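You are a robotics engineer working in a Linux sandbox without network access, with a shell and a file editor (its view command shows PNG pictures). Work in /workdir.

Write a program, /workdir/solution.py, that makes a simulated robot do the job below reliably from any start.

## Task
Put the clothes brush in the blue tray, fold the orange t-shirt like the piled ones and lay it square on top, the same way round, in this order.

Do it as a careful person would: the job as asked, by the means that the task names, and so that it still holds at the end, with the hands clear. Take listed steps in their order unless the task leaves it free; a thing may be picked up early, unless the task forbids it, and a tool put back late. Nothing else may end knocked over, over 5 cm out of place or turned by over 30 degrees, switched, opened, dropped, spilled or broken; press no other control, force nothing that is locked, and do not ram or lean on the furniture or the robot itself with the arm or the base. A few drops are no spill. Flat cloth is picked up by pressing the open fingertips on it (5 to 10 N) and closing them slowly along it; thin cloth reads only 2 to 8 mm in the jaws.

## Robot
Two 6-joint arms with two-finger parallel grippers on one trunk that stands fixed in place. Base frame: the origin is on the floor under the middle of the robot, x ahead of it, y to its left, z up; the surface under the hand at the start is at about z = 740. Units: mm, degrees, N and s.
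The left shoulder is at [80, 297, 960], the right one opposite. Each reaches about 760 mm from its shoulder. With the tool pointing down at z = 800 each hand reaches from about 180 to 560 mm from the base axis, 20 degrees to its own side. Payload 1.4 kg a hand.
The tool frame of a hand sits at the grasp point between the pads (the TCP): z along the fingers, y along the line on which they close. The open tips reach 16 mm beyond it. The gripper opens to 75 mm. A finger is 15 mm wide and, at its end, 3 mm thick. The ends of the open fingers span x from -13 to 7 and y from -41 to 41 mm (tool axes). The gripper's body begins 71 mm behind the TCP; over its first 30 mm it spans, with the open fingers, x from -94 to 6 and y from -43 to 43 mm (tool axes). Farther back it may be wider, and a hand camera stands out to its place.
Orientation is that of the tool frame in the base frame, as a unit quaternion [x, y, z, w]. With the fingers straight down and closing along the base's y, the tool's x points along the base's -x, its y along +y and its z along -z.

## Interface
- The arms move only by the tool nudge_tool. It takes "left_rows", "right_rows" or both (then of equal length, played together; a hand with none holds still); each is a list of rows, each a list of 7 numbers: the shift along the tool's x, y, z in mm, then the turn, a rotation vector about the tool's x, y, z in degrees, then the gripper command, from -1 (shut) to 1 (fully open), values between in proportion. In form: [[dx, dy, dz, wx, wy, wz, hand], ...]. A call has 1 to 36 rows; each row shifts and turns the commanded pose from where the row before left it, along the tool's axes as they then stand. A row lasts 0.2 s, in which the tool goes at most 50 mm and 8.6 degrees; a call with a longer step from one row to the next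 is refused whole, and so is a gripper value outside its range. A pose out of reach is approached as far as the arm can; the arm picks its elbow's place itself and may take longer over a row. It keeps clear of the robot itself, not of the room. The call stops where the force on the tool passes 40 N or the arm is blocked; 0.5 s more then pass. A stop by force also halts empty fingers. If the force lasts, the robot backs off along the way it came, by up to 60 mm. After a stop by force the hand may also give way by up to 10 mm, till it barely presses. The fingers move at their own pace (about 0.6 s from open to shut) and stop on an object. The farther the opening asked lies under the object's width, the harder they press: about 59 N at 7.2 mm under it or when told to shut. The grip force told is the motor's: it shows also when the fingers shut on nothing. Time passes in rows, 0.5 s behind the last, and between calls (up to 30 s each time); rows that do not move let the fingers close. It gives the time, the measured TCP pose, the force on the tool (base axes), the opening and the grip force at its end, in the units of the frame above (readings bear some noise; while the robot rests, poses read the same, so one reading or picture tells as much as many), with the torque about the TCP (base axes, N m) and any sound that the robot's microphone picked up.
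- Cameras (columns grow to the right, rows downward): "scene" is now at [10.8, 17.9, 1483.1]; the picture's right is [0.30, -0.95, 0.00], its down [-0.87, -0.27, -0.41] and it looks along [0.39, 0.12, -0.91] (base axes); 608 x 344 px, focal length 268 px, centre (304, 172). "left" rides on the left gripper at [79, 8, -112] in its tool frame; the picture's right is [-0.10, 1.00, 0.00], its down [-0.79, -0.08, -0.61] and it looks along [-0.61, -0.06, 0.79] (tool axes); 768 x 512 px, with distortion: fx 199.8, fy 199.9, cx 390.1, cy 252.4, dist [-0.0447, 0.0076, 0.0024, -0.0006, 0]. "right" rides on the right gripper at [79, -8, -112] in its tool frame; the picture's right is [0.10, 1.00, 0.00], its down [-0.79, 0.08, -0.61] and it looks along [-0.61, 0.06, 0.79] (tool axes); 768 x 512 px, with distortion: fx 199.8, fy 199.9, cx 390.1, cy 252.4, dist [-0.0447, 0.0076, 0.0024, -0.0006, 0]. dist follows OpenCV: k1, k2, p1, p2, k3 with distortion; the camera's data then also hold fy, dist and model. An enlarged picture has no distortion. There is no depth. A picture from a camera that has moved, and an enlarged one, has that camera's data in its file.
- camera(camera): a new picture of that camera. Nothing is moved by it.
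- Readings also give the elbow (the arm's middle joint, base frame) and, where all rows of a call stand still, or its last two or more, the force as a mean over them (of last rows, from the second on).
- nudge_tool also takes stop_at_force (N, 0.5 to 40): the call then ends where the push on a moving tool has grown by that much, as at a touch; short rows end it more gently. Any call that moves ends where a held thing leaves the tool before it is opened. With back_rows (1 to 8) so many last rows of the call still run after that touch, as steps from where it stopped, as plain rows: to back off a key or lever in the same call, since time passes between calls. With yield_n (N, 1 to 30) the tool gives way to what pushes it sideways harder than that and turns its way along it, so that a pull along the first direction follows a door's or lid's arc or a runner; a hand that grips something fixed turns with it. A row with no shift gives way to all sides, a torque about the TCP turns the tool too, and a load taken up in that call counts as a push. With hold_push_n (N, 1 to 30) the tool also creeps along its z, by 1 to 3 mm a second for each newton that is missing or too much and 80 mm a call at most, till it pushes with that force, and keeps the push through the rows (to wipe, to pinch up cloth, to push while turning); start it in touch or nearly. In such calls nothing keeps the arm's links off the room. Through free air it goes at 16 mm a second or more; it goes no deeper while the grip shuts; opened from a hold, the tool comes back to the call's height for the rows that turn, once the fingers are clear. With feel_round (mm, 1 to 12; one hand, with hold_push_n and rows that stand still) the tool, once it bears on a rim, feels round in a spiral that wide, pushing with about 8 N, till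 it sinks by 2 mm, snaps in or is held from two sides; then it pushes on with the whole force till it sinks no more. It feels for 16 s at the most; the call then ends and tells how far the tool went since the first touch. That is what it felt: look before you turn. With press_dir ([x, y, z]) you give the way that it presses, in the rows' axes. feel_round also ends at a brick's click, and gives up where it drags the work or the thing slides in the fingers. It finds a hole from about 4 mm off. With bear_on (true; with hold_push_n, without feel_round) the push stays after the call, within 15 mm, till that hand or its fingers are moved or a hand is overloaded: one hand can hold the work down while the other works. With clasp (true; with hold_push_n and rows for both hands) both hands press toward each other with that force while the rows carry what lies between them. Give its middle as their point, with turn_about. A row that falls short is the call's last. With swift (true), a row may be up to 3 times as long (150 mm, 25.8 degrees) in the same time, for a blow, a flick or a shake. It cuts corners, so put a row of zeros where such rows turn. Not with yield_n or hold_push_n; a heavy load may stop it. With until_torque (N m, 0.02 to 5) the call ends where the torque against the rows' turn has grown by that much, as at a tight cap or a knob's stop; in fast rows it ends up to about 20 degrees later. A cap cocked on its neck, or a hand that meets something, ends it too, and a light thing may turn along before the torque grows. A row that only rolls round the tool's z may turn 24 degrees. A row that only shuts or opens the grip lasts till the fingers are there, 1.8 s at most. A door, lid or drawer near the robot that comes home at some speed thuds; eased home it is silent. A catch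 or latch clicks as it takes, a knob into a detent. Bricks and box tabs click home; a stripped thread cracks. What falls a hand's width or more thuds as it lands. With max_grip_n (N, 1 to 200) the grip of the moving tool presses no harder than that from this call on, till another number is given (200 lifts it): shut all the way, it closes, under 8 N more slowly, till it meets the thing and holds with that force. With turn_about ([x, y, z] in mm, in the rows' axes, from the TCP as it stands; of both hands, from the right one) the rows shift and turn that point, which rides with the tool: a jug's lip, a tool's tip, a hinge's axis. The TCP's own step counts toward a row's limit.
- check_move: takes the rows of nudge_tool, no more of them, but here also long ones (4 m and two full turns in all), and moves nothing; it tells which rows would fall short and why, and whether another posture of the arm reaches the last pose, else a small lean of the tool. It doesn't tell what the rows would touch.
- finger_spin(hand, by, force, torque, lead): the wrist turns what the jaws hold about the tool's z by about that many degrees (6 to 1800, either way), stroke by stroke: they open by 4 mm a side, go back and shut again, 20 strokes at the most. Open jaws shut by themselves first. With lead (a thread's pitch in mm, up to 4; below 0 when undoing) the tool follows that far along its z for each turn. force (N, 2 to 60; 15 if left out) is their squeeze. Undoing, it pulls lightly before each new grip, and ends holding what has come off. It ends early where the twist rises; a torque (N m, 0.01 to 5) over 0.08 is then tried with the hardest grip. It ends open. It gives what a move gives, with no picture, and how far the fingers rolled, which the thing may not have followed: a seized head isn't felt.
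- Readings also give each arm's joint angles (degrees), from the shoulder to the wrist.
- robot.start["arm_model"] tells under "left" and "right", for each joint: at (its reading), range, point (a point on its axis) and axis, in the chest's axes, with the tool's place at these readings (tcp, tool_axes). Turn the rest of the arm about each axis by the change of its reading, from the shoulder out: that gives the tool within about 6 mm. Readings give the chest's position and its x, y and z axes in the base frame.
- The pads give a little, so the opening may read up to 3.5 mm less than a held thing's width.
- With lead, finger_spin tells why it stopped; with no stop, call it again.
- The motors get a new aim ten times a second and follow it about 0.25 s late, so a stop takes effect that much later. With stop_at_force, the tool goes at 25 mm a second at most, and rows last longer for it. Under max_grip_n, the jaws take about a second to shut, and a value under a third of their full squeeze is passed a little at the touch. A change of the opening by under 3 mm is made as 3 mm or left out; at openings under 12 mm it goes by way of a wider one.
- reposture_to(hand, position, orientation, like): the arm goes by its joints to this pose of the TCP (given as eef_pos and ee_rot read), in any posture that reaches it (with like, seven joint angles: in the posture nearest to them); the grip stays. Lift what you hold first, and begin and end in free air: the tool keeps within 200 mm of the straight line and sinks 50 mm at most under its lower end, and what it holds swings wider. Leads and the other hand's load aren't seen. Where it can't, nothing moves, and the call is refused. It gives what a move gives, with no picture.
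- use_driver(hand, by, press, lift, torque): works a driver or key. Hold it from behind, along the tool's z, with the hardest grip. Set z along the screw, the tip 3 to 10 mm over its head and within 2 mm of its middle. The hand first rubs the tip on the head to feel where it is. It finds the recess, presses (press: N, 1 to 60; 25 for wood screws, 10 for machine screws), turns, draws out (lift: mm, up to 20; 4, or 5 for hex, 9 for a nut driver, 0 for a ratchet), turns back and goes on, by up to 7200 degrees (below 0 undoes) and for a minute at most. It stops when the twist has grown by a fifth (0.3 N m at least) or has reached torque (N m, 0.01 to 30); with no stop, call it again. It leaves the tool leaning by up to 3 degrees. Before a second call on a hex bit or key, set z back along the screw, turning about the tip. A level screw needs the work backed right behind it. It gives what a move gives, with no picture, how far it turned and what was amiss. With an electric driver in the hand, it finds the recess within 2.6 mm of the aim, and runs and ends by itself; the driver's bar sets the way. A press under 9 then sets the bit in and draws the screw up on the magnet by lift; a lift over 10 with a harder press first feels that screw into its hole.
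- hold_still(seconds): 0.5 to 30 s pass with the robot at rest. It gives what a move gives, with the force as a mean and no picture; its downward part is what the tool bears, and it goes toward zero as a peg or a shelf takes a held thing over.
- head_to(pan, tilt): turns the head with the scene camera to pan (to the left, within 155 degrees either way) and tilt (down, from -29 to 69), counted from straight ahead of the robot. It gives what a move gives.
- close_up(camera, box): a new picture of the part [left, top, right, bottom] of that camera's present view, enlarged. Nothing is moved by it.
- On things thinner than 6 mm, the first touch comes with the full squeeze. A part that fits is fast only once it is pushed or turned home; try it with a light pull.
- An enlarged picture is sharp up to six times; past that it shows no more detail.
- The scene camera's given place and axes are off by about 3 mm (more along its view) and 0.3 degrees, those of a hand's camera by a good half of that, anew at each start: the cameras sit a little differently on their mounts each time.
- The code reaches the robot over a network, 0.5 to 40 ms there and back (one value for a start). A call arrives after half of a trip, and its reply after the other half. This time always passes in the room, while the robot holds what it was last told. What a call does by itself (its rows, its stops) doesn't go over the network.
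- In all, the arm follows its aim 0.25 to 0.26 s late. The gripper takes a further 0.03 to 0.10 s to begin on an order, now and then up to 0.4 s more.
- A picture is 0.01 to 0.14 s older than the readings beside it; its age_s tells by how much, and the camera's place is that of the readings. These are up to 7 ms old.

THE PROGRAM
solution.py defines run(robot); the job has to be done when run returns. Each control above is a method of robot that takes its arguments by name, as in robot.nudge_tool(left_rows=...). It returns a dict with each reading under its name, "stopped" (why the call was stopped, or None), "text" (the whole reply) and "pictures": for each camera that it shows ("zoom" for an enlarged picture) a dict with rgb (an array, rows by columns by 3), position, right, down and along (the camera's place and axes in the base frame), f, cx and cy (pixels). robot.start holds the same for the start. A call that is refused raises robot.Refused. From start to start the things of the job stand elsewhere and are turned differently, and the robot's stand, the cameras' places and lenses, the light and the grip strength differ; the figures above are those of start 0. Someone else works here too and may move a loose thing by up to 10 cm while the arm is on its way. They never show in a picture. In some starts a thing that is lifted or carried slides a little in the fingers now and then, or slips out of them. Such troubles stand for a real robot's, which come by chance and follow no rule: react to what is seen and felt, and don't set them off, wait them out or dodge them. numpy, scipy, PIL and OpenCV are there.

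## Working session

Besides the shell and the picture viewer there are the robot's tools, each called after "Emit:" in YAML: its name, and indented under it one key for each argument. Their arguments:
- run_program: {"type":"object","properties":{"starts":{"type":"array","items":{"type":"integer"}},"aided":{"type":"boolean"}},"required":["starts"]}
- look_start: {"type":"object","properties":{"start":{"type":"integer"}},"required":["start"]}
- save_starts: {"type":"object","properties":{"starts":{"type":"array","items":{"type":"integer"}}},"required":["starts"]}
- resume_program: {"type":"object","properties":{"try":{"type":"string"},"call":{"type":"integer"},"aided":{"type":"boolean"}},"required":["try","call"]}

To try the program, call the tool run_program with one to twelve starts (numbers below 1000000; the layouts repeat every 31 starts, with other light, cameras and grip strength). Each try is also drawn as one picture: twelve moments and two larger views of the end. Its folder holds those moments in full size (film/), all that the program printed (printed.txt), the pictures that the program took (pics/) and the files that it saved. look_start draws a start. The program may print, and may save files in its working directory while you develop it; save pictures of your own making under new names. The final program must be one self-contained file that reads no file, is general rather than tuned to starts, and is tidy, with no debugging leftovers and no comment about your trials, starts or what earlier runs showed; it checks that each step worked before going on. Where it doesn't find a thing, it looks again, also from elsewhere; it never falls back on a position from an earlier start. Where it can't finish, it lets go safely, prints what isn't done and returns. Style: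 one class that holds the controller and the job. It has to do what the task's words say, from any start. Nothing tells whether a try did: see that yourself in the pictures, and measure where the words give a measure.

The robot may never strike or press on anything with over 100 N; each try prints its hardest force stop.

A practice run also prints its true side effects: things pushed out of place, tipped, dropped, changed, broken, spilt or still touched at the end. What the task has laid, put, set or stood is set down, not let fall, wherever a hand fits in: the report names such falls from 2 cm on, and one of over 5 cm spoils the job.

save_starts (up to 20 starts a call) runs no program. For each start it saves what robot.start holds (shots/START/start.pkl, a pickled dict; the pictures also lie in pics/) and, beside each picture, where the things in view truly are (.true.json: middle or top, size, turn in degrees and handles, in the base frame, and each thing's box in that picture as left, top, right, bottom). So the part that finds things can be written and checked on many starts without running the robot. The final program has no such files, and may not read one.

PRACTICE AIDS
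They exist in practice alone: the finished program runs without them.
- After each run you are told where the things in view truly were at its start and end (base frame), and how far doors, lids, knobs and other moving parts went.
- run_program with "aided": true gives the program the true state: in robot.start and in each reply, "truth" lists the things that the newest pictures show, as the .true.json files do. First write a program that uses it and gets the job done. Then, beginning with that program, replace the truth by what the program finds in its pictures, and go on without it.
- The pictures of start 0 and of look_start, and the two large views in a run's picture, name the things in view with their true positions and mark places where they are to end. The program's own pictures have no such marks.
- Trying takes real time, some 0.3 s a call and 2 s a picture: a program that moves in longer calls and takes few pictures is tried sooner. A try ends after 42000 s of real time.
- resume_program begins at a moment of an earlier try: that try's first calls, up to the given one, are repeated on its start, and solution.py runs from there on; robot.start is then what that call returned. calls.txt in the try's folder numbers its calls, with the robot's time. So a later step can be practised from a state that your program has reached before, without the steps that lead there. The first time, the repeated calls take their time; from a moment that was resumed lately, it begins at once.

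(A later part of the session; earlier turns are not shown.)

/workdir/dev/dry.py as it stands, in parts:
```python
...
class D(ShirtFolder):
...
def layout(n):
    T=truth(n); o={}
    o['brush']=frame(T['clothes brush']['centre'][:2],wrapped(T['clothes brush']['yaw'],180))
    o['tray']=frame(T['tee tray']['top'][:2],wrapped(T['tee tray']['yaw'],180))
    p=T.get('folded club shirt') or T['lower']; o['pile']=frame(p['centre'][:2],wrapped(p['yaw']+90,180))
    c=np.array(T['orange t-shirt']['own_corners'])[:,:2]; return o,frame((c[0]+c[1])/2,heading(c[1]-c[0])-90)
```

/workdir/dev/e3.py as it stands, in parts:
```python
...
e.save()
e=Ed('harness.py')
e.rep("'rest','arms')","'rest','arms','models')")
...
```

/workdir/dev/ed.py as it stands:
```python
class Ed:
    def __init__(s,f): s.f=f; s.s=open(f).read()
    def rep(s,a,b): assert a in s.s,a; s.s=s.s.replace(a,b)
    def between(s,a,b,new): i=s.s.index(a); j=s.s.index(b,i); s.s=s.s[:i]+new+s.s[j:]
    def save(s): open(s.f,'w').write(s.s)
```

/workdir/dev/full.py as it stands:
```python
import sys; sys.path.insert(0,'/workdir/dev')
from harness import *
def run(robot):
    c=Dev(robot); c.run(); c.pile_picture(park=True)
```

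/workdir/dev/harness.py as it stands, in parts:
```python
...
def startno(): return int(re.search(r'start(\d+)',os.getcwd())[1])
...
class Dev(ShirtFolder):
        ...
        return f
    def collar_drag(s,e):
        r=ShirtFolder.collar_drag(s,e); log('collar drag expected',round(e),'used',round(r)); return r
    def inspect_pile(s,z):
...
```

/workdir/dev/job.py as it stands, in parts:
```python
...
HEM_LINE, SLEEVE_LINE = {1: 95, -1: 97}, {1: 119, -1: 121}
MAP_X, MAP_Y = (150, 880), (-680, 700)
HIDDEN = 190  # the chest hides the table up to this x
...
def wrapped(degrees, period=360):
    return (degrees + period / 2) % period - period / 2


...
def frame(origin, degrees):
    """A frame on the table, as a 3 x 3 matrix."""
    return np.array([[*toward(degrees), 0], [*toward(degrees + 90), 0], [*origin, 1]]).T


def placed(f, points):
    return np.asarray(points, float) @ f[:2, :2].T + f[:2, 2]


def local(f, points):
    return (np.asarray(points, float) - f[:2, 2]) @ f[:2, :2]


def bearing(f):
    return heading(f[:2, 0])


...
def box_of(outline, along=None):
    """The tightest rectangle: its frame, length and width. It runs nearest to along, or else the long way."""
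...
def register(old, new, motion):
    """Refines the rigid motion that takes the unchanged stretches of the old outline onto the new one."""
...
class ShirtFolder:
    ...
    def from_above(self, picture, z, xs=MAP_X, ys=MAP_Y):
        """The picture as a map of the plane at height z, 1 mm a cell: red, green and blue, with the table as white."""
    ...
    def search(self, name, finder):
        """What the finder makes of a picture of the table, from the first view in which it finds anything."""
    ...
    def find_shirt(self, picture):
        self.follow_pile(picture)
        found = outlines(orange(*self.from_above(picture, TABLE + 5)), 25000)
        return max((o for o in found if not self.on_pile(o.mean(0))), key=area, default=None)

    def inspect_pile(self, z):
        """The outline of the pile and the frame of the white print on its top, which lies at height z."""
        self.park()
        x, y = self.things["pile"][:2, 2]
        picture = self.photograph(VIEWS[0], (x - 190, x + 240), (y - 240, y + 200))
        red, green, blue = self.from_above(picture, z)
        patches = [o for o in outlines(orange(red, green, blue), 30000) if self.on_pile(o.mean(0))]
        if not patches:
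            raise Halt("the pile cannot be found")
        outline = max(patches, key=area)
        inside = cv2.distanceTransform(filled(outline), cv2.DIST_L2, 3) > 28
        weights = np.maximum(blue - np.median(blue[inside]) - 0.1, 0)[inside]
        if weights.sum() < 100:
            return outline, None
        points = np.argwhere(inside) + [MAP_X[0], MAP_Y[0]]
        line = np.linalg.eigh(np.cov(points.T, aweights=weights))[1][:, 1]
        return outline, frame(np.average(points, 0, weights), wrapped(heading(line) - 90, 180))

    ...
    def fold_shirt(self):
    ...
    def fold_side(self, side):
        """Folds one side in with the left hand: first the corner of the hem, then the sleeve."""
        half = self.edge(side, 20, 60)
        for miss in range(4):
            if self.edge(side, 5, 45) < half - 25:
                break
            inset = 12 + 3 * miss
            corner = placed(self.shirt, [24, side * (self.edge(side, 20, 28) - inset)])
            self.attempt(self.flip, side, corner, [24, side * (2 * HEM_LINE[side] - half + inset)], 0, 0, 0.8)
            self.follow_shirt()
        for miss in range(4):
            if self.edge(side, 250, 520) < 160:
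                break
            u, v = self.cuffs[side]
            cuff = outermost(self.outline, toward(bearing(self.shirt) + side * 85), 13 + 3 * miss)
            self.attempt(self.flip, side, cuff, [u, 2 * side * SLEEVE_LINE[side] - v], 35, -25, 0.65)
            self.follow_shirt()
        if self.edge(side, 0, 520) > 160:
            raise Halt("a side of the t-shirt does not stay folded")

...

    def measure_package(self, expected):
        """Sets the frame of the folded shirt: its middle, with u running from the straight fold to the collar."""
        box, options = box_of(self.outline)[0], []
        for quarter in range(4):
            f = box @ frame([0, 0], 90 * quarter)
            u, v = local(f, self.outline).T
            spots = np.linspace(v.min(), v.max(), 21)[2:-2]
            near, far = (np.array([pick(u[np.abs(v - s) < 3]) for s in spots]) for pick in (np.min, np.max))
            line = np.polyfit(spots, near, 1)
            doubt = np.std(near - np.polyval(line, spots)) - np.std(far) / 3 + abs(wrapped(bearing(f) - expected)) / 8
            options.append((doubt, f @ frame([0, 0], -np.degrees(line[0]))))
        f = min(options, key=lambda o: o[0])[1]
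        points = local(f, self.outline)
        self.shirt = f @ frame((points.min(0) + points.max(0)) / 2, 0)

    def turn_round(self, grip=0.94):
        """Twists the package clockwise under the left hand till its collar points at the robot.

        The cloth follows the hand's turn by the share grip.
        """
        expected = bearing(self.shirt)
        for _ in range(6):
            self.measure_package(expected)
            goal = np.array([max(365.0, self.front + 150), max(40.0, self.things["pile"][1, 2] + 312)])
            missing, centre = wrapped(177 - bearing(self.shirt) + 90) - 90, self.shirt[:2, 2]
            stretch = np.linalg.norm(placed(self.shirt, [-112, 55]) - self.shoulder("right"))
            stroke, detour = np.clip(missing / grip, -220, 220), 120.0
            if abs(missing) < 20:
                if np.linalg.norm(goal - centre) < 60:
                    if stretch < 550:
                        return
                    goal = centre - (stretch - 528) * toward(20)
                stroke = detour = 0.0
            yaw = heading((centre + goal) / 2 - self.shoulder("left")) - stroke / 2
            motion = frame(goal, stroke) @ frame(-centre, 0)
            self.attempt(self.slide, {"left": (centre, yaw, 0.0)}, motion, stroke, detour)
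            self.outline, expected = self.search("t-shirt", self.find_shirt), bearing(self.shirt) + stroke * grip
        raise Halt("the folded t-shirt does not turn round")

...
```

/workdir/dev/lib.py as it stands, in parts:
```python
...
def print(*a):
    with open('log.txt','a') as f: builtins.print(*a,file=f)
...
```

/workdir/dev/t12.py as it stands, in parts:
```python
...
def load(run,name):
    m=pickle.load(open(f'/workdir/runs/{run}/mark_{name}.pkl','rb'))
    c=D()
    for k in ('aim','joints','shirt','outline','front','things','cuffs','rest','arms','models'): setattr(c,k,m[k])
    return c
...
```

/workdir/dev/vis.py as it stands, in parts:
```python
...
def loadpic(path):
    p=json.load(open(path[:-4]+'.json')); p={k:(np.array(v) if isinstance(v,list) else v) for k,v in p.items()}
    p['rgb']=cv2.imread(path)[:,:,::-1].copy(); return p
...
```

View /workdir/dev/t.png

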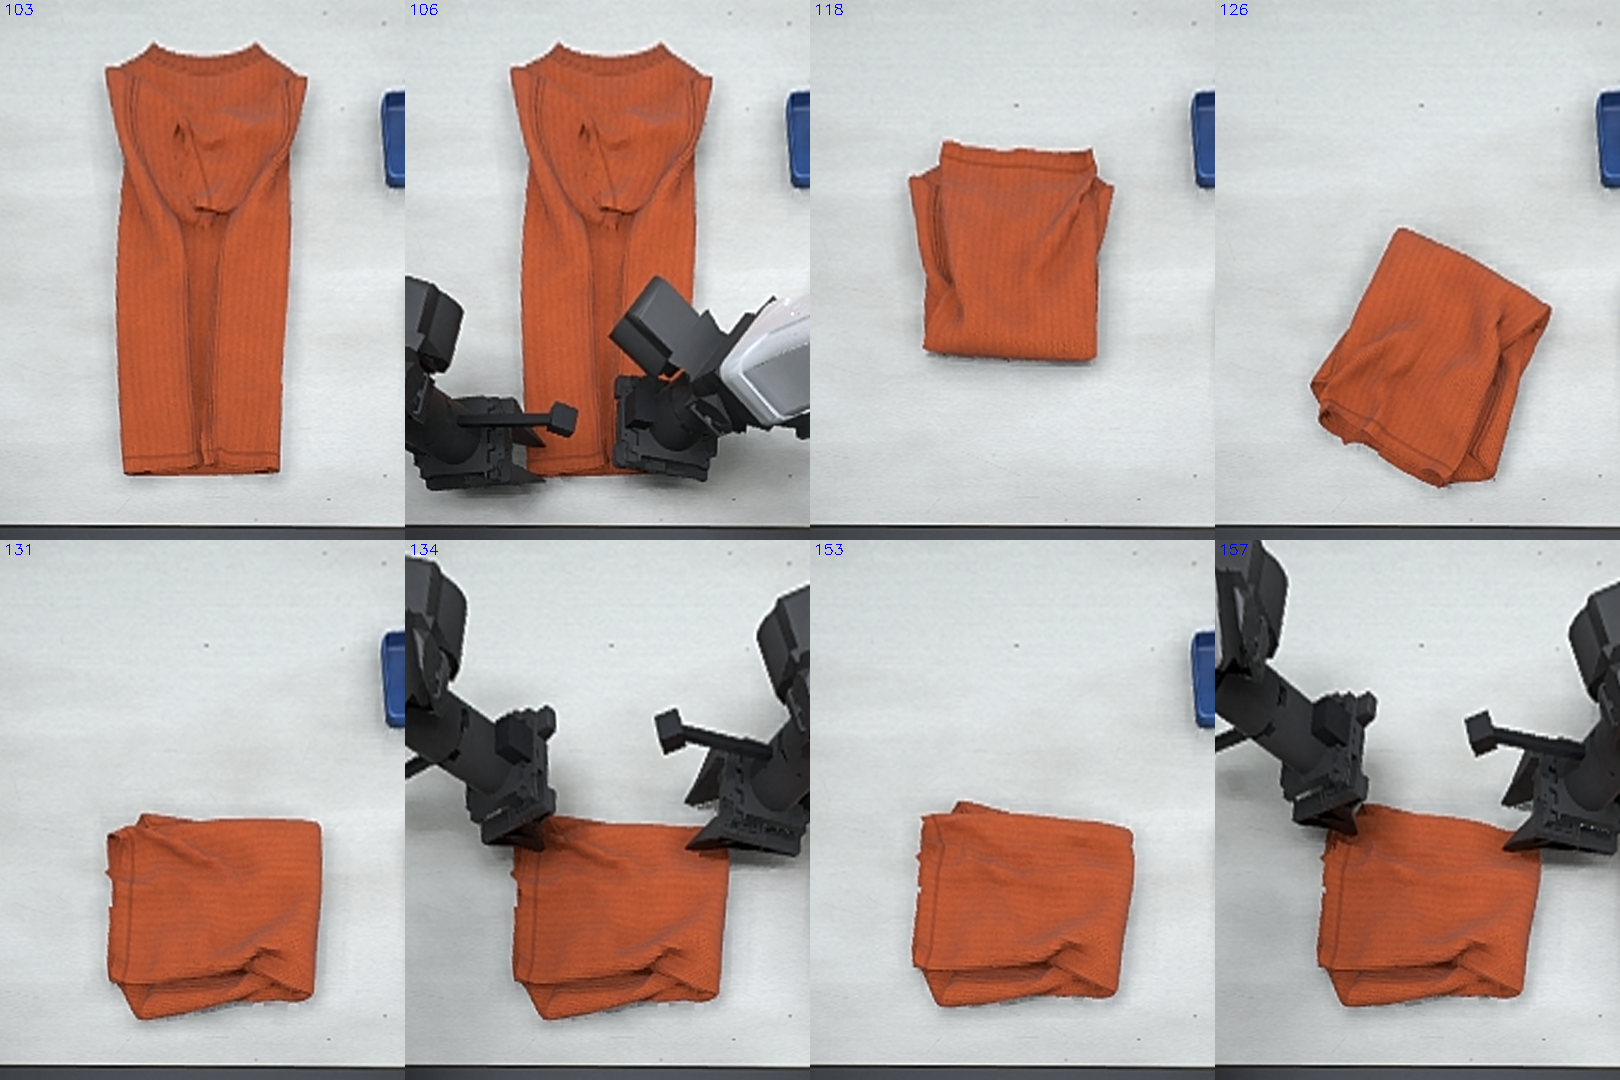

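```bash
cd /workdir/dev; cat > mp.py <<'E'
from dry import *
import vis,glob,sys
def outline_of(f,n):
    c=D.__new__(D); c.things={'pile':layout(n)[0]['pile']}; return c.find_shirt(vis.loadpic(f))
if __name__=='__main__':
  for k,exp in((118,0),(126,177),(131,177),(153,177)):
    o=outline_of(f'/workdir/runs/054_start757/pics/{k}_zoom.png',757); box=box_of(o)[0]; print(k,np.round(box_of(o)[1:]))
    for quarter in range(4):
            f = box @ frame([0, 0], 90 * quarter)
            u, v = local(f, o).T
            spots = np.linspace(v.min(), v.max(), 21)[2:-2]
            near, far = (np.array([pick(u[np.abs(v - s) < 3]) for s in spots]) for pick in (np.min, np.max))
            line = np.polyfit(spots, near, 1)
            print('  ',round(bearing(f)),round(np.std(near - np.polyval(line, spots)),1),round(np.std(far)/3,1),round(abs(wrapped(bearing(f) - exp)) / 8,1),round(np.degrees(line[0]),1),np.round(near-near.min()).astype(int))
E
python mp.py
```

```text
118 [232. 221.]
   -4 18.6 2.3 0.5 8.4 [ 3  2  1  1  1  1  1  0  0  0  1  0  0  0  1  2 87]
   86 4.5 3.2 10.7 0.3 [20  1  0  1  3  5  7  9 12 10  9  8  8  7  7  6  5]
   176 6.3 6.7 22.0 -3.2 [32  1  0  4  5  5  5  6  4  2  2  3  4  3  2  0  4]
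   -94 7.7 1.5 11.8 -6.0 [28 27 26 26 26 25 21 18 14 12 10  7  4  2  0 16 31]
126 [243. 224.]
   -26 5.2 1.1 19.6 -0.9 [20 13  2  1  0  1  0  1  2  5  8  8  2  1  3  5 11]
   64 3.5 1.4 14.1 -6.6 [21 21 22 21 21 22 21 17 14 12 10  7  6  3  0  0 12]
   154 2.0 1.8 2.9 2.7 [ 3  3  2  2  1  0  0  1  2  3  4  5  6  6  8 10 11]
   -116 3.7 2.6 8.4 1.7 [17  2  0  1  3  5  7  9 11 10  9  9 10 10 10 10 10]
131 [234. 224.]
   -90 4.3 1.2 11.6 -2.7 [19 13  1  0  0  0  1  2  2  2  5  5  1  1  0  0  0]
   0 3.7 0.9 22.1 -7.1 [21 21 22 21 20 21 21 18 15 12  9  6  4  2  0  0 11]
   90 1.3 1.7 10.9 3.6 [ 1  1  0  0  0  0  1  2  3  5  6  7  7  7  8  9 12]
   180 2.7 2.7 0.4 0.6 [12  0  0  1  3  5  6  7  6  5  5  5  5  5  5  6  6]
153 [236. 225.]
   86 2.2 1.6 11.4 3.1 [ 5  4  2  0  0  1  2  3  4  5  7  8  8  8  8  9 14]
   176 3.2 2.7 0.1 2.9 [15  3  0  1  4  7  8  9  9 10 10 11 12 12 11 13 15]
   -94 4.2 1.2 11.1 -2.4 [18 13  1  0  0  0  1  1  1  4  2  1  0  1  1  1  3]
   -4 3.5 1.4 22.4 -7.1 [22 21 22 21 20 20 19 17 14 11  8  5  3  2  1  0 11]
```

```bash
cd /workdir/dev; cat > mkpk.py <<'E'
from mp import *
import os,re,pickle
out=[]
for d in sorted(glob.glob('/workdir/runs/0[345]*_start*')):
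    if int(os.path.basename(d)[:3])<39: continue
    n=int(d.split('start')[1]); seq=[]
    for f in sorted(glob.glob(d+'/pics/*zoom.png'))[12:]:
        p=vis.loadpic(f)
        if p['f']>1000: continue
        c=D.__new__(D); c.things={'pile':layout(n)[0]['pile']}
        v=c.from_above(p,745); o=c.find_shirt(p)
        if o is None: continue
        b=box_of(o)
        dark=(v.max(0)<0.3)[50:520,480:950].sum()
        if b[1]<300 and dark<1500: seq.append((f,o))
    if seq: out.append(seq); print(os.path.basename(d),[(f[-12:-9],round(bearing(box_of(o)[0]))) for f,o in seq],flush=True)
pickle.dump(out,open('pk.pkl','wb'))
E
python -c "
import vis,glob
for f in sorted(glob.glob('/workdir/runs/054_start757/pics/*zoom.png')): p=vis.loadpic(f); print(f[-12:-9],round(p['f']),end='; ')"; time python mkpk.py | tail -70
```

```text
004 372; 005 372; 020 372; 035 372; 037 372; 044 372; 049 372; 050 372; 052 372; 062 372; 064 372; 074 372; 077 372; 086 372; 088 372; 098 372; 103 372; 106 372; 118 372; 126 372; 131 372; 132 734; 134 372; 153 372; 154 734; 157 372; 168 372; 169 734; 044_start620 [('100', 4), ('108', -13)]
044_start622 [('093', 0), ('101', -10)]
044_start636 [('106', 0), ('114', -6)]
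044_start638 [('094', -5), ('102', -12)]
044_start639 [('103', 3), ('111', 26), ('116', -1)]
044_start641 [('112', -3), ('120', -19)]
044_start650 [('089', -6), ('097', -9)]
047_start622 [('122', -6), ('130', -15)]
047_start629 [('124', -2), ('132', -18)]
047_start636 [('123', -2), ('131', -20)]
047_start638 [('123', -4), ('131', -17)]
047_start641 [('118', -4), ('126', -4)]
049_start639 [('120', 4), ('128', -16)]
049_start653 [('117', 0), ('125', -15)]
049_start659 [('117', 1), ('125', -13)]
049_start660 [('129', 5), ('137', -23)]
049_start667 [('123', 2), ('130', -17)]
049_start668 [('118', 0), ('126', -18)]
049_start669 [('123', -1), ('131', -15)]
049_start671 [('118', 0), ('126', -17)]
049_start672 [('118', 0), ('126', -18)]
049_start684 [('117', 1), ('125', -19)]
049_start698 [('123', -2), ('131', -18)]
049_start700 [('123', 3), ('131', -16)]
053_start713 [('122', -1), ('130', 2)]
053_start714 [('115', -5), ('122', -7)]
053_start716 [('122', 2), ('128', -2)]
053_start722 [('118', 3), ('124', -4)]
053_start731 [('121', -1), ('128', 5)]
053_start742 [('118', -2), ('124', -2)]
054_start746 [('117', 0), ('123', 1)]
054_start750 [('117', -2), ('123', -6)]
054_start751 [('117', 3), ('125', -2)]
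054_start752 [('116', 0), ('122', -5)]
054_start754 [('119', 4), ('127', -5)]
054_start755 [('123', -3), ('129', 1)]
054_start757 [('118', -4), ('126', -26), ('131', -90), ('153', 86)]
054_start759 [('117', -2), ('123', -3)]
054_start760 [('122', 0), ('130', -6)]
054_start763 [('117', 5), ('125', 2)]
054_start765 [('118', 2), ('124', -3)]
real	2m6.734s
user	1m46.265s
sys	0m23.262s
```

```bash
cd /workdir/dev; cat > ev.py <<'E'
from dry import *
import pickle,glob,os
S=pickle.load(open('pk.pkl','rb')); seqs=[]; have=set()
for seq in S:
    nm=seq[0][0].split('/')[3]; have.add(nm); tr=[0]+[180]*(len(seq)-1)
    if '757' in nm: tr=[0,155,90,86]
    seqs.append((nm,[(o,t) for (f,o),t in zip(seq,tr)]))
for d in sorted(glob.glob('/workdir/runs/0[345]*_start*')):
    nm=os.path.basename(d)
    if nm in have or not os.path.exists(d+'/mark_turned.pkl') or not os.path.exists(d+'/mark_half.pkl'): continue
    seqs.append((nm,[(pickle.load(open(f'{d}/mark_{k}.pkl','rb'))['outline'],t) for k,t in(('half',0),('turned',180))]))
def cueA(o,f,cut,farw):
    u,v=local(f,o).T; spots=np.linspace(v.min(),v.max(),21)[cut:-cut]
    near,far=(np.array([pick(u[np.abs(v-s)<3]) for s in spots]) for pick in(np.min,np.max))
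    line=np.polyfit(spots,near,1)
    return np.std(near-np.polyval(line,spots))-np.std(far)*farw, np.degrees(line[0])
def cueB(o,f,old,oldf):
    m=register(old,o,f@np.linalg.inv(oldf)); return np.mean(cKDTree(o).query(placed(m,old))[0]),bearing(m@oldf)
if __name__=='__main__':
  print(len(seqs))
  for cut,farw in((2,1/3),(3,1/3),(4,1/3),(4,0),(5,0)):
    M=[]
    for nm,seq in seqs:
        for o,t in seq:
            b=box_of(o,t)[0]; d=[cueA(o,b@frame([0,0],90*q),cut,farw)[0] for q in range(4)]; M.append((min(d[1:])-d[0],nm))
    print(cut,farw,'n',len(M),'wrong',sum(m<0 for m,_ in M),[(round(m,1),n[:3]+':'+n[-3:]) for m,n in sorted(M)[:6]])
  M=[]
  for nm,seq in seqs:
    for (old,t0),(o,t) in zip(seq,seq[1:]):
        oldf=box_of(old,t0)[0]; b=box_of(o,t)[0]; d=[cueB(o,b@frame([0,0],90*q),old,oldf)[0] for q in range(4)]; M.append((min(d[1:])-d[0],nm,np.round(d,1)))
  print('B n',len(M),'wrong',sum(m[0]<0 for m in M)); [print(m) for m in sorted(M,key=lambda m:m[0])[:8]]; print(np.median([m[0] for m in M]))
E
time python ev.py
```

```text
61
2 0.3333333333333333 n 125 wrong 25 [(np.float64(-16.6), '054:757'), (np.float64(-9.2), '054:754'), (np.float64(-5.5), '039:591'), (np.float64(-2.3), '044:641'), (np.float64(-2.1), '054:752'), (np.float64(-1.5), '049:639')]
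3 0.3333333333333333 n 125 wrong 43 [(np.float64(-5.8), '039:591'), (np.float64(-2.2), '053:742'), (np.float64(-2.2), '044:641'), (np.float64(-2.1), '054:752'), (np.float64(-1.9), '053:722'), (np.float64(-1.8), '054:757')]
4 0.3333333333333333 n 125 wrong 45 [(np.float64(-6.1), '039:591'), (np.float64(-2.6), '053:742'), (np.float64(-2.0), '044:641'), (np.float64(-1.7), '054:757'), (np.float64(-1.7), '054:752'), (np.float64(-1.5), '053:731')]
4 0 n 125 wrong 64 [(np.float64(-4.6), '039:591'), (np.float64(-1.5), '049:639'), (np.float64(-1.2), '044:650'), (np.float64(-1.0), '053:718'), (np.float64(-0.9), '044:639'), (np.float64(-0.9), '047:622')]
5 0 n 125 wrong 60 [(np.float64(-4.2), '039:591'), (np.float64(-1.2), '049:639'), (np.float64(-1.1), '044:650'), (np.float64(-0.7), '047:636'), (np.float64(-0.7), '053:742'), (np.float64(-0.7), '047:622')]
B n 64 wrong 1
(np.float64(-3.9533380117413954), '039_start591', array([ 4. , 13.6,  0. , 15.2]))
(np.float64(0.31397472866905307), '049_start669', array([ 3.5, 22.6,  3.8, 19.1]))
(np.float64(0.44064620046238323), '049_start639', array([ 4. , 19.8,  4.4, 19.1]))
(np.float64(0.6068702325767004), '032_start586', array([ 4. , 14.9,  4.6, 14.5]))
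(np.float64(0.7835636674239406), '044_start646', array([ 3.4, 11.6,  4.2, 11. ]))
(np.float64(1.0953847550976463), '044_start634', array([2.8, 9.5, 3.9, 9.8]))
(np.float64(1.159339737685647), '044_start650', array([ 2.9, 12.8,  4. , 12. ]))
(np.float64(1.1647912558382618), '047_start641', array([ 2.3, 11.9,  3.5, 12. ]))
2.6534062125483895
real	0m3.572s
user	0m3.643s
sys	0m0.032s
```

```bash
cd /workdir/dev; cp job.py job_v11.py; grep -h "^HEM_LINE" job_v*.py; cat > e2.py <<'E'
from ed import Ed
e=Ed('job.py')
e.between('    def measure_package(self, expected):','    def turn_round(self','''    def measure_package(self, ahead):
        """Sets the frame of the folded shirt, whose collar points about this way: its middle, square to the fold."""
        box = box_of(self.outline, ahead)[0]
        u, v = local(box, self.outline).T
        spots = np.linspace(v.min(), v.max(), 21)[2:-2]
        near = np.array([u[np.abs(v - s) < 3].min() for s in spots])
        on_fold = near < np.median(near) + 14
        f = box @ frame([0, 0], -np.degrees(np.polyfit(spots[on_fold], near[on_fold], 1)[0]))
        points = local(f, self.outline)
        self.shirt = f @ frame((points.min(0) + points.max(0)) / 2, 0)

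    def follow_package(self, expected):
        """Looks at the folded shirt, and finds the way it points by laying its last outline on the new one."""
        before, self.outline = self.outline, self.search("t-shirt", self.find_shirt)
        tree, options = cKDTree(self.outline), []
        for quarter in range(4):
            box = box_of(self.outline, expected + 90 * quarter)[0]
            motion = register(before, self.outline, box @ np.linalg.inv(self.shirt))
            misfit = tree.query(placed(motion, before))[0].mean()
            options.append((misfit + abs(wrapped(bearing(box) - expected)) / 75, bearing(box)))
        self.measure_package(min(options)[1])

''')
e.rep('''        expected = bearing(self.shirt)
        for _ in range(6):
            self.measure_package(expected)
''','''        self.measure_package(bearing(self.shirt))
        for _ in range(6):
''')
e.rep('''            self.outline, expected = self.search("t-shirt", self.find_shirt), bearing(self.shirt) + stroke * grip
''','''            self.follow_package(bearing(self.shirt) + stroke * grip)
''')
e.save()
E
python e2.py; cat > ev2.py <<'E'
from ev import *
import job_v11
bad=0; dd=[]
for nm,seq in seqs:
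    c=D.__new__(D); c.outline=seq[0][0]; c.measure_package(0.); out=[round(bearing(c.shirt))]
    for (o,t),(_,t0) in zip(seq[1:],seq):
        for exp in (t, t+40,t-40,t+80):
            d=D.__new__(D); d.outline,d.shirt=c.outline,c.shirt; d.search=lambda *a:o; d.find_shirt=None; d.follow_package(exp)
            if abs(wrapped(bearing(d.shirt)-t))>40: print('wrong',nm,t,exp,round(bearing(d.shirt)))
        # the cloth has not turned at all
        e=D.__new__(D); e.outline,e.shirt=c.outline,c.shirt; e.search=lambda *a:c.outline+[1,1]; e.find_shirt=None; e.follow_package(t0+177)
        bad+=abs(wrapped(bearing(e.shirt)-t0))>40
        c.search=lambda *a:o; c.find_shirt=None; c.follow_package(t); out.append(round(bearing(c.shirt)))
    for o,t in seq:
        a=job_v11.ShirtFolder.__new__(job_v11.ShirtFolder); a.outline=o; a.measure_package(t); b=D.__new__(D); b.outline=o; b.measure_package(t)
        if abs(wrapped(bearing(a.shirt)-bearing(b.shirt)))>1: print(nm,t,'old',round(bearing(a.shirt),1),'new',round(bearing(b.shirt),1))
print('unturned wrong',bad)
E
python ev2.py
```

```text
HEM_LINE, SLEEVE_LINE = {1: 95, -1: 97}, {1: 119, -1: 121}
HEM_LINE, SLEEVE_LINE = {1: 95, -1: 97}, {1: 119, -1: 121}
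HEM_LINE, SLEEVE_LINE = {1: 102, -1: 106}, {1: 111, -1: 115}
HEM_LINE, SLEEVE_LINE = {1: 102, -1: 106}, {1: 111, -1: 115}
HEM_LINE, SLEEVE_LINE = {1: 102, -1: 106}, {1: 111, -1: 115}
HEM_LINE, SLEEVE_LINE = {1: 102, -1: 106}, {1: 111, -1: 115}
HEM_LINE, SLEEVE_LINE = {1: 95, -1: 97}, {1: 119, -1: 121}
044_start639 0 old -1.2 new 0.1
054_start754 0 old 10.5 new 3.0
054_start757 0 old 85.6 new -3.7
054_start763 0 old 1.3 new 2.5
wrong 039_start591 180 180 1
wrong 039_start591 180 220 1
wrong 039_start591 180 140 1
wrong 039_start591 180 260 1
unturned wrong 0
```

```bash
cd /workdir/dev; for d in ../runs/053_start*; do echo -n "${d: -3} $(grep 'MARK flat' $d/log.txt) "; grep '^shirt' $d/log.txt | tail -1; done
python - <<'E'
from ed import Ed
e=Ed('job.py')
e.rep("MAP_X, MAP_Y =","CUFF_DROP = 0\nMAP_X, MAP_Y =")
e.rep("cuff, [u, 2 * side * SLEEVE_LINE[side] - v]","cuff, [u - CUFF_DROP, 2 * side * SLEEVE_LINE[side] - v]")
e.save()
E
cat > /workdir/solution.py <<'E'
import sys; sys.path.insert(0,'/workdir/dev')
from harness import *
def run(robot):
    st=startno(); c=Dev(robot,(f'053_start{st}','flat')); job.CUFF_DROP=28
    c.fold_in_half=lambda:None
    c.fold_shirt()
E
```

```text
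713 MARK flat 40 shirt [248.  75.] -0.9 L [93, 98, 101, 103, 104, 103, 101, 97, 93] R [95, 100, 101, 102, 101, 101, 101, 101, 79]
714 MARK flat 40 shirt [244.  76.] -0.5 L [92, 94, 99, 101, 101, 99, 93, 91, 91] R [93, 97, 97, 98, 98, 94, 92, 103, 83]
716 MARK flat 40 shirt [244.  72.] 0.2 L [87, 89, 91, 92, 93, 92, 93, 98, 69] R [86, 88, 93, 93, 92, 85, 97, 99, 64]
717 MARK flat 40 shirt [269.  83.] -1.3 L [89, 91, 94, 95, 96, 93, 99, 108, 103] R [87, 94, 98, 99, 99, 95, 93, 102, 96]
718 MARK flat 40 shirt [267.  72.] 0.4 L [91, 92, 93, 95, 95, 95, 99, 101, 100] R [85, 91, 95, 96, 96, 97, 95, 101, 89]
722 MARK flat 40 shirt [246.  73.] -0.5 L [86, 88, 91, 92, 94, 90, 94, 98, 85] R [87, 89, 90, 91, 90, 88, 96, 105, 74]
725 MARK flat 40 shirt [267.  73.] -1.4 L [90, 91, 94, 95, 93, 94, 94, 103, 100] R [89, 90, 93, 96, 96, 91, 91, 104, 93]
727 MARK flat 40 shirt [257.  85.] -2.2 L [84, 88, 91, 95, 95, 90, 98, 105, 106] R [91, 90, 93, 96, 97, 99, 99, 97, 97]
731 MARK flat 40 shirt [249.  75.] -0.3 L [81, 87, 90, 92, 94, 95, 96, 92, 94] R [89, 88, 89, 91, 93, 89, 90, 102, 95]
736 MARK flat 40 shirt [268.  73.] -0.0 L [88, 93, 97, 100, 102, 102, 102, 98, 93] R [84, 85, 93, 94, 97, 98, 101, 106, 104]
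739 MARK flat 40 shirt [244.  95.] -3.7 L [93, 96, 96, 97, 98, 101, 101, 103, 107] R [89, 96, 100, 99, 97, 95, 91, 99, 83]
742 MARK flat 40 shirt [251.  77.] -0.7 L [84, 88, 91, 93, 94, 97, 99, 98, 85] R [86, 91, 91, 88, 86, 86, 104, 113, 78]
```

Emit:
resume_program:
  try: "053_start717"
  call: 40

```text
start 717: the program ran to its end; ended at 165 s after 41 calls; force stops 0; side effects: none; picture: runs/055_start717/film.png
truly, at the start (base frame, mm): clothes brush middle [381.0, -35.0, 757.0], turned -47.0 degrees; tee tray top [636.0, -230.0, 744.0], turned -93.0 degrees; orange t-shirt middle [554.0, 240.0, 742.0], its own corners (two of the hem, then the upper outer ends) [[304.0, 45.0, 742.0], [285.0, 409.0, 743.0], [667.0, 521.0, 743.0], [695.0, -27.0, 743.0]], the middle of its top edge [778.0, 252.0, 742.0], 100% lying open; folded club shirt middle [412.0, -257.0, 771.0], turned -87.0 degrees; folded club shirt middle [411.0, -264.0, 750.0], turned -90.0 degrees; blue tray middle [636.0, -230.0, 751.0], turned -93.0 degrees; paper tape roll middle [324.0, 560.0, 752.0], turned -90.0 degrees
truly, at the end (base frame, mm): clothes brush middle [643.0, -231.0, 761.0], turned -95.0 degrees; tee tray top [636.0, -230.0, 744.0], turned -93.0 degrees; orange t-shirt middle [517.0, 65.0, 748.0], its own corners (two of the hem, then the upper outer ends) [[277.0, 57.0, 760.0], [278.0, 80.0, 757.0], [604.0, 23.0, 745.0], [611.0, 69.0, 780.0]], the middle of its top edge [739.0, 54.0, 742.0], 50% lying open; paper tape roll middle [324.0, 560.0, 752.0], turned -90.0 degrees; remote middle [349.0, -620.0, 749.0], turned -10.0 degrees; preamp middle [489.0, -630.0, 751.0], turned -98.0 degrees; mailer left inner wall middle [406.0, -741.0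, 741.0], turned to 0.0 degrees (shut 90.0, open 0.0); mailer left wall top middle [406.0, -775.0, 741.0], turned to 0.0 degrees (shut 90.0, open 0.0); mailer left front ear middle [317.0, -819.0, 741.0], turned to -0.0 degrees (shut 90.0, open 0.0); mailer left outer wall middle [406.0, -810.0, 741.0], turned to -0.0 degrees (shut 90.0, open 0.0); folded club shirt middle [412.0, -257.0, 771.0], turned -87.0 degrees; folded club shirt middle [411.0, -264.0, 750.0], turned -90.0 degrees; mailer left back ear middle [495.0, -819.0, 741.0], turned to 0.0 degrees (shut 90.0, open 0.0); mailer front wall middle [316.0, -940.0, 741.0], turned to 0.0 degrees (shut 90.0, open 0.0); mailer left lid wing middle [586.0, -830.0, 741.0], turned to 0.0 degrees (shut 90.0, open 0.0)
truly, parts that move: mailer left inner wall turns from 90 (shut) to 0 (open) degrees: 0 at the start, 0 to 0 on the way, 0 at the end; mailer left wall top turns from 90 (shut) to 0 (open) degrees: 0 at the start, 0 to 0 on the way, 0 at the end; mailer left front ear turns from 90 (shut) to 0 (open) degrees: -0 at the start, -0 to -0 on the way, -0 at the end; mailer left outer wall turns from 90 (shut) to 0 (open) degrees: -0 at the start, -0 to -0 on the way, -0 at the end; mailer left back ear turns from 90 (shut) to 0 (open) degrees: 0 at the start, 0 to 0 on the way, 0 at the end; mailer left lid wing turns from 90 (shut) to 0 (open) degrees: 0 at the start, 0 to 0 on the way, 0 at the end; mailer front wall turns from 90 (shut) to 0 (open) degrees: 0 at the start, 0 to 0 on the way, 0 at the end
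```

Emit:
resume_program:
  try: "053_start742"
  call: 40

```text
start 742: the program ran to its end; ended at 157 s after 41 calls; force stops 0; side effects: none; picture: runs/056_start742/film.png
truly, at the start (base frame, mm): clothes brush middle [300.0, -107.0, 757.0], turned -39.0 degrees; tee tray top [624.0, -210.0, 744.0], turned -104.0 degrees; orange t-shirt middle [454.0, 190.0, 742.0], its own corners (two of the hem, then the upper outer ends) [[204.0, -5.0, 742.0], [185.0, 359.0, 743.0], [567.0, 471.0, 743.0], [595.0, -77.0, 743.0]], the middle of its top edge [678.0, 202.0, 742.0], 100% lying open; folded club shirt middle [314.0, -306.0, 771.0], turned -91.0 degrees; folded club shirt middle [312.0, -316.0, 750.0], turned -93.0 degrees
truly, at the end (base frame, mm): clothes brush middle [632.0, -206.0, 761.0], turned -107.0 degrees; tee tray top [624.0, -210.0, 744.0], turned -104.0 degrees; orange t-shirt middle [478.0, 64.0, 747.0], its own corners (two of the hem, then the upper outer ends) [[237.0, 58.0, 751.0], [243.0, 80.0, 755.0], [587.0, 26.0, 745.0], [586.0, 103.0, 762.0]], the middle of its top edge [702.0, 61.0, 742.0], 51% lying open; paper tape roll middle [224.0, 510.0, 752.0], turned -90.0 degrees; remote middle [249.0, -670.0, 749.0], turned -10.0 degrees; preamp middle [389.0, -680.0, 751.0], turned -98.0 degrees; folded club shirt middle [314.0, -306.0, 771.0], turned -91.0 degrees; folded club shirt middle [312.0, -316.0, 750.0], turned -93.0 degrees; mailer left inner wall middle [306.0, -791.0, 741.0], turned to 0.0 degrees (shut 90.0, open 0.0); mailer left wall top middle [306.0, -825.0, 741.0], turned to 0.0 degrees (shut 90.0, open 0.0); badge carton middle [614.0, -470.0, 770.0], turned -90.0 degrees; mailer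 left outer wall middle [306.0, -860.0, 741.0], turned to -0.0 degrees (shut 90.0, open 0.0); mailer left back ear middle [395.0, -869.0, 741.0], turned to 0.0 degrees (shut 90.0, open 0.0); mailer left front ear middle [217.0, -869.0, 741.0], turned to -0.0 degrees (shut 90.0, open 0.0); mailer left lid wing middle [486.0, -880.0, 741.0], turned to 0.0 degrees (shut 90.0, open 0.0)
truly, parts that move: mailer left inner wall turns from 90 (shut) to 0 (open) degrees: 0 at the start, 0 to 0 on the way, 0 at the end; mailer left wall top turns from 90 (shut) to 0 (open) degrees: 0 at the start, 0 to 0 on the way, 0 at the end; mailer left outer wall turns from 90 (shut) to 0 (open) degrees: -0 at the start, -0 to -0 on the way, -0 at the end; mailer left back ear turns from 90 (shut) to 0 (open) degrees: 0 at the start, 0 to 0 on the way, 0 at the end; mailer left lid wing turns from 90 (shut) to 0 (open) degrees: 0 at the start, 0 to 0 on the way, 0 at the end; mailer left front ear turns from 90 (shut) to 0 (open) degrees: -0 at the start, -0 to -0 on the way, -0 at the end
```

Emit:
resume_program:
  try: "053_start722"
  call: 40

```text
start 722: the program ran to its end; ended at 166 s after 41 calls; force stops 0; side effects: none; picture: runs/057_start722/film.png
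truly, at the start (base frame, mm): clothes brush middle [415.0, -200.0, 757.0], turned -17.0 degrees; tee tray top [617.0, -274.0, 744.0], turned -105.0 degrees; orange t-shirt middle [454.0, 140.0, 742.0], its own corners (two of the hem, then the upper outer ends) [[204.0, -55.0, 742.0], [185.0, 309.0, 743.0], [567.0, 421.0, 743.0], [595.0, -127.0, 743.0]], the middle of its top edge [678.0, 152.0, 742.0], 100% lying open; folded club shirt middle [307.0, -395.0, 771.0], turned -88.0 degrees; folded club shirt middle [306.0, -402.0, 750.0], turned -90.0 degrees; blue tray middle [617.0, -274.0, 751.0], turned -105.0 degrees; paper tape roll middle [224.0, 460.0, 752.0], turned -90.0 degrees
truly, at the end (base frame, mm): clothes brush middle [626.0, -268.0, 761.0], turned -105.0 degrees; tee tray top [617.0, -274.0, 744.0], turned -105.0 degrees; orange t-shirt middle [480.0, 73.0, 747.0], its own corners (two of the hem, then the upper outer ends) [[237.0, 64.0, 756.0], [243.0, 102.0, 757.0], [589.0, 50.0, 751.0], [586.0, 107.0, 761.0]], the middle of its top edge [704.0, 56.0, 742.0], 53% lying open; folded club shirt middle [307.0, -395.0, 771.0], turned -88.0 degrees; paper tape roll middle [224.0, 460.0, 752.0], turned -90.0 degrees; folded club shirt middle [306.0, -402.0, 750.0], turned -90.0 degrees; remote middle [249.0, -720.0, 749.0], turned -10.0 degrees; preamp middle [389.0, -730.0, 751.0], turned -98.0 degrees; mailer left inner wall middle [306.0, -841.0, 741.0], turned to 0.0 degrees (shut 90.0, open 0.0); badge carton middle [614.0, -520.0, 770.0], turned -90.0 degrees; mailer left wall top middle [306.0, -875.0, 741.0], turned to 0.0 degrees (shut 90.0, open 0.0); mailer left outer wall middle [306.0, -910.0, 741.0], turned to -0.0 degrees (shut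 90.0, open 0.0); mailer left back ear middle [395.0, -919.0, 741.0], turned to 0.0 degrees (shut 90.0, open 0.0); mailer left front ear middle [217.0, -919.0, 741.0], turned to -0.0 degrees (shut 90.0, open 0.0)
truly, parts that move: mailer left inner wall turns from 90 (shut) to 0 (open) degrees: 0 at the start, 0 to 0 on the way, 0 at the end; mailer left outer wall turns from 90 (shut) to 0 (open) degrees: -0 at the start, -0 to -0 on the way, -0 at the end; mailer left front ear turns from 90 (shut) to 0 (open) degrees: -0 at the start, -0 to -0 on the way, -0 at the end; mailer left back ear turns from 90 (shut) to 0 (open) degrees: 0 at the start, 0 to 0 on the way, 0 at the end; room door lever turns from 0 (shut) to 40 (open) degrees: -0 at the start, -0 to -0 on the way, -0 at the end; mailer left wall top turns from 90 (shut) to 0 (open) degrees: 0 at the start, 0 to 0 on the way, 0 at the end
```

```bash
cd /workdir/dev; for d in ../runs/05[567]_start*; do echo -n "${d: -3} "; grep '^shirt' $d/log.txt | tail -1; done; python row.py 053,055,056,057 717,742,722 'move_shirt$' 220 780 -80 220 1.0 6
```

```text
717 shirt [269.  78.] -0.9 L [85, 88, 92, 93, 93, 93, 93, 94, 90] R [85, 90, 93, 92, 90, 87, 99, 95, 90]
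742 shirt [250.  74.] -0.4 L [84, 91, 97, 99, 99, 99, 95, 86, 80] R [92, 94, 93, 93, 93, 91, 99, 100, 77]
722 shirt [230.  88.] -3.2 L [87, 92, 95, 96, 99, 100, 99, 93, 85] R [92, 98, 102, 103, 103, 100, 98, 93, 90]
```

View /workdir/dev/t.png

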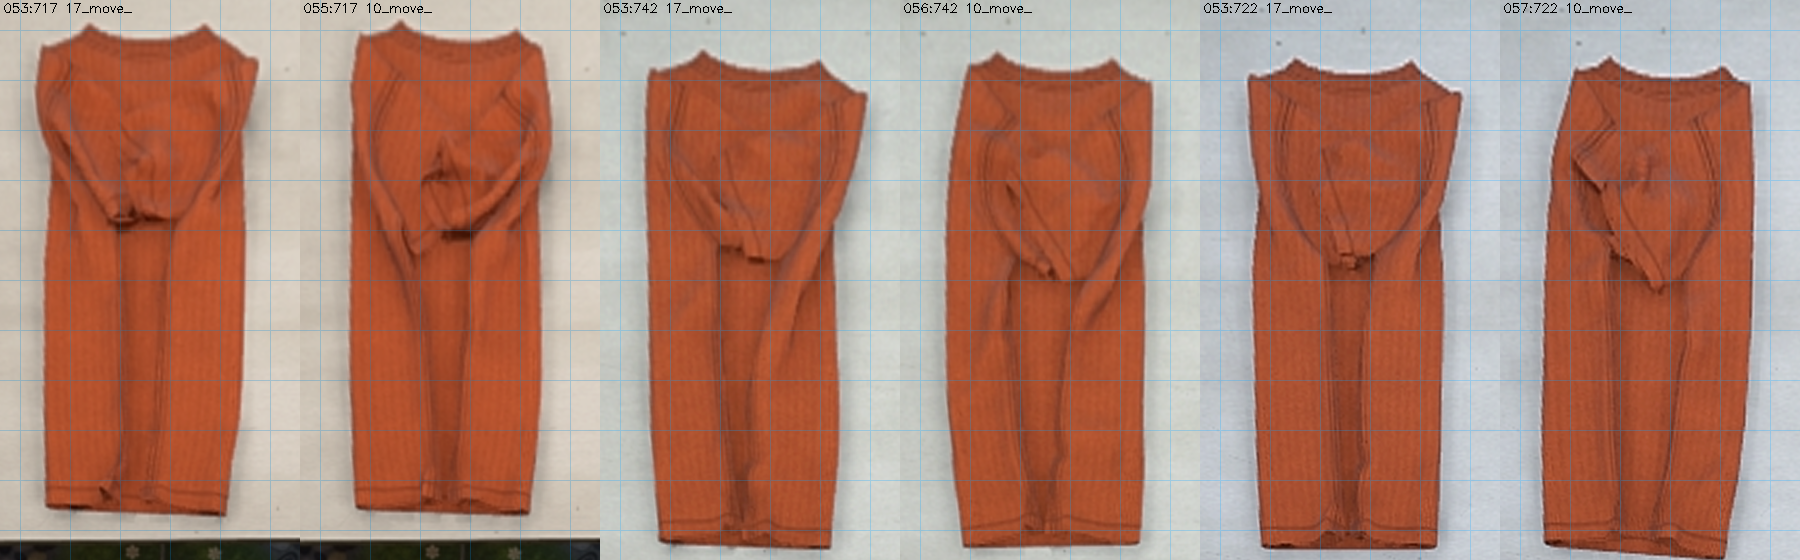

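```bash
cd /workdir/dev; python - <<'E'
from ed import Ed
e=Ed('job.py')
e.rep("CUFF_DROP = 0\n","CUFF_DROP = 18  # a cuff is laid this much nearer to the hem, so that the shoulder does not flare\n")
e.rep("{1: 119, -1: 121}","{1: 123, -1: 122}")
e.save()
e=Ed('harness.py')
e.between("    def collar_drag(s,e):\n        r=","    def inspect_pile","")
e.save()
E
cp full.py /workdir/solution.py; sed -n 17,26p job.py
```

```text
HANDS = ("left", "right")
UP = np.array([0.0, 0.0, 1.0])
TABLE = 740.0
PILE_TOP = TABLE + 41
BRUSH_SIZE, TRAY_SIZE, FOLDED_SIZE = (124, 40), (185, 95), (244, 215)
# How far from the shirt's middle its left (1) and right (-1) side are turned over, at the hem and at the sleeve.
HEM_LINE, SLEEVE_LINE = {1: 95, -1: 97}, {1: 123, -1: 122}
CUFF_DROP = 18  # a cuff is laid this much nearer to the hem, so that the shoulder does not flare
MAP_X, MAP_Y = (150, 880), (-680, 700)
HIDDEN = 190  # the chest hides the table up to this x
```

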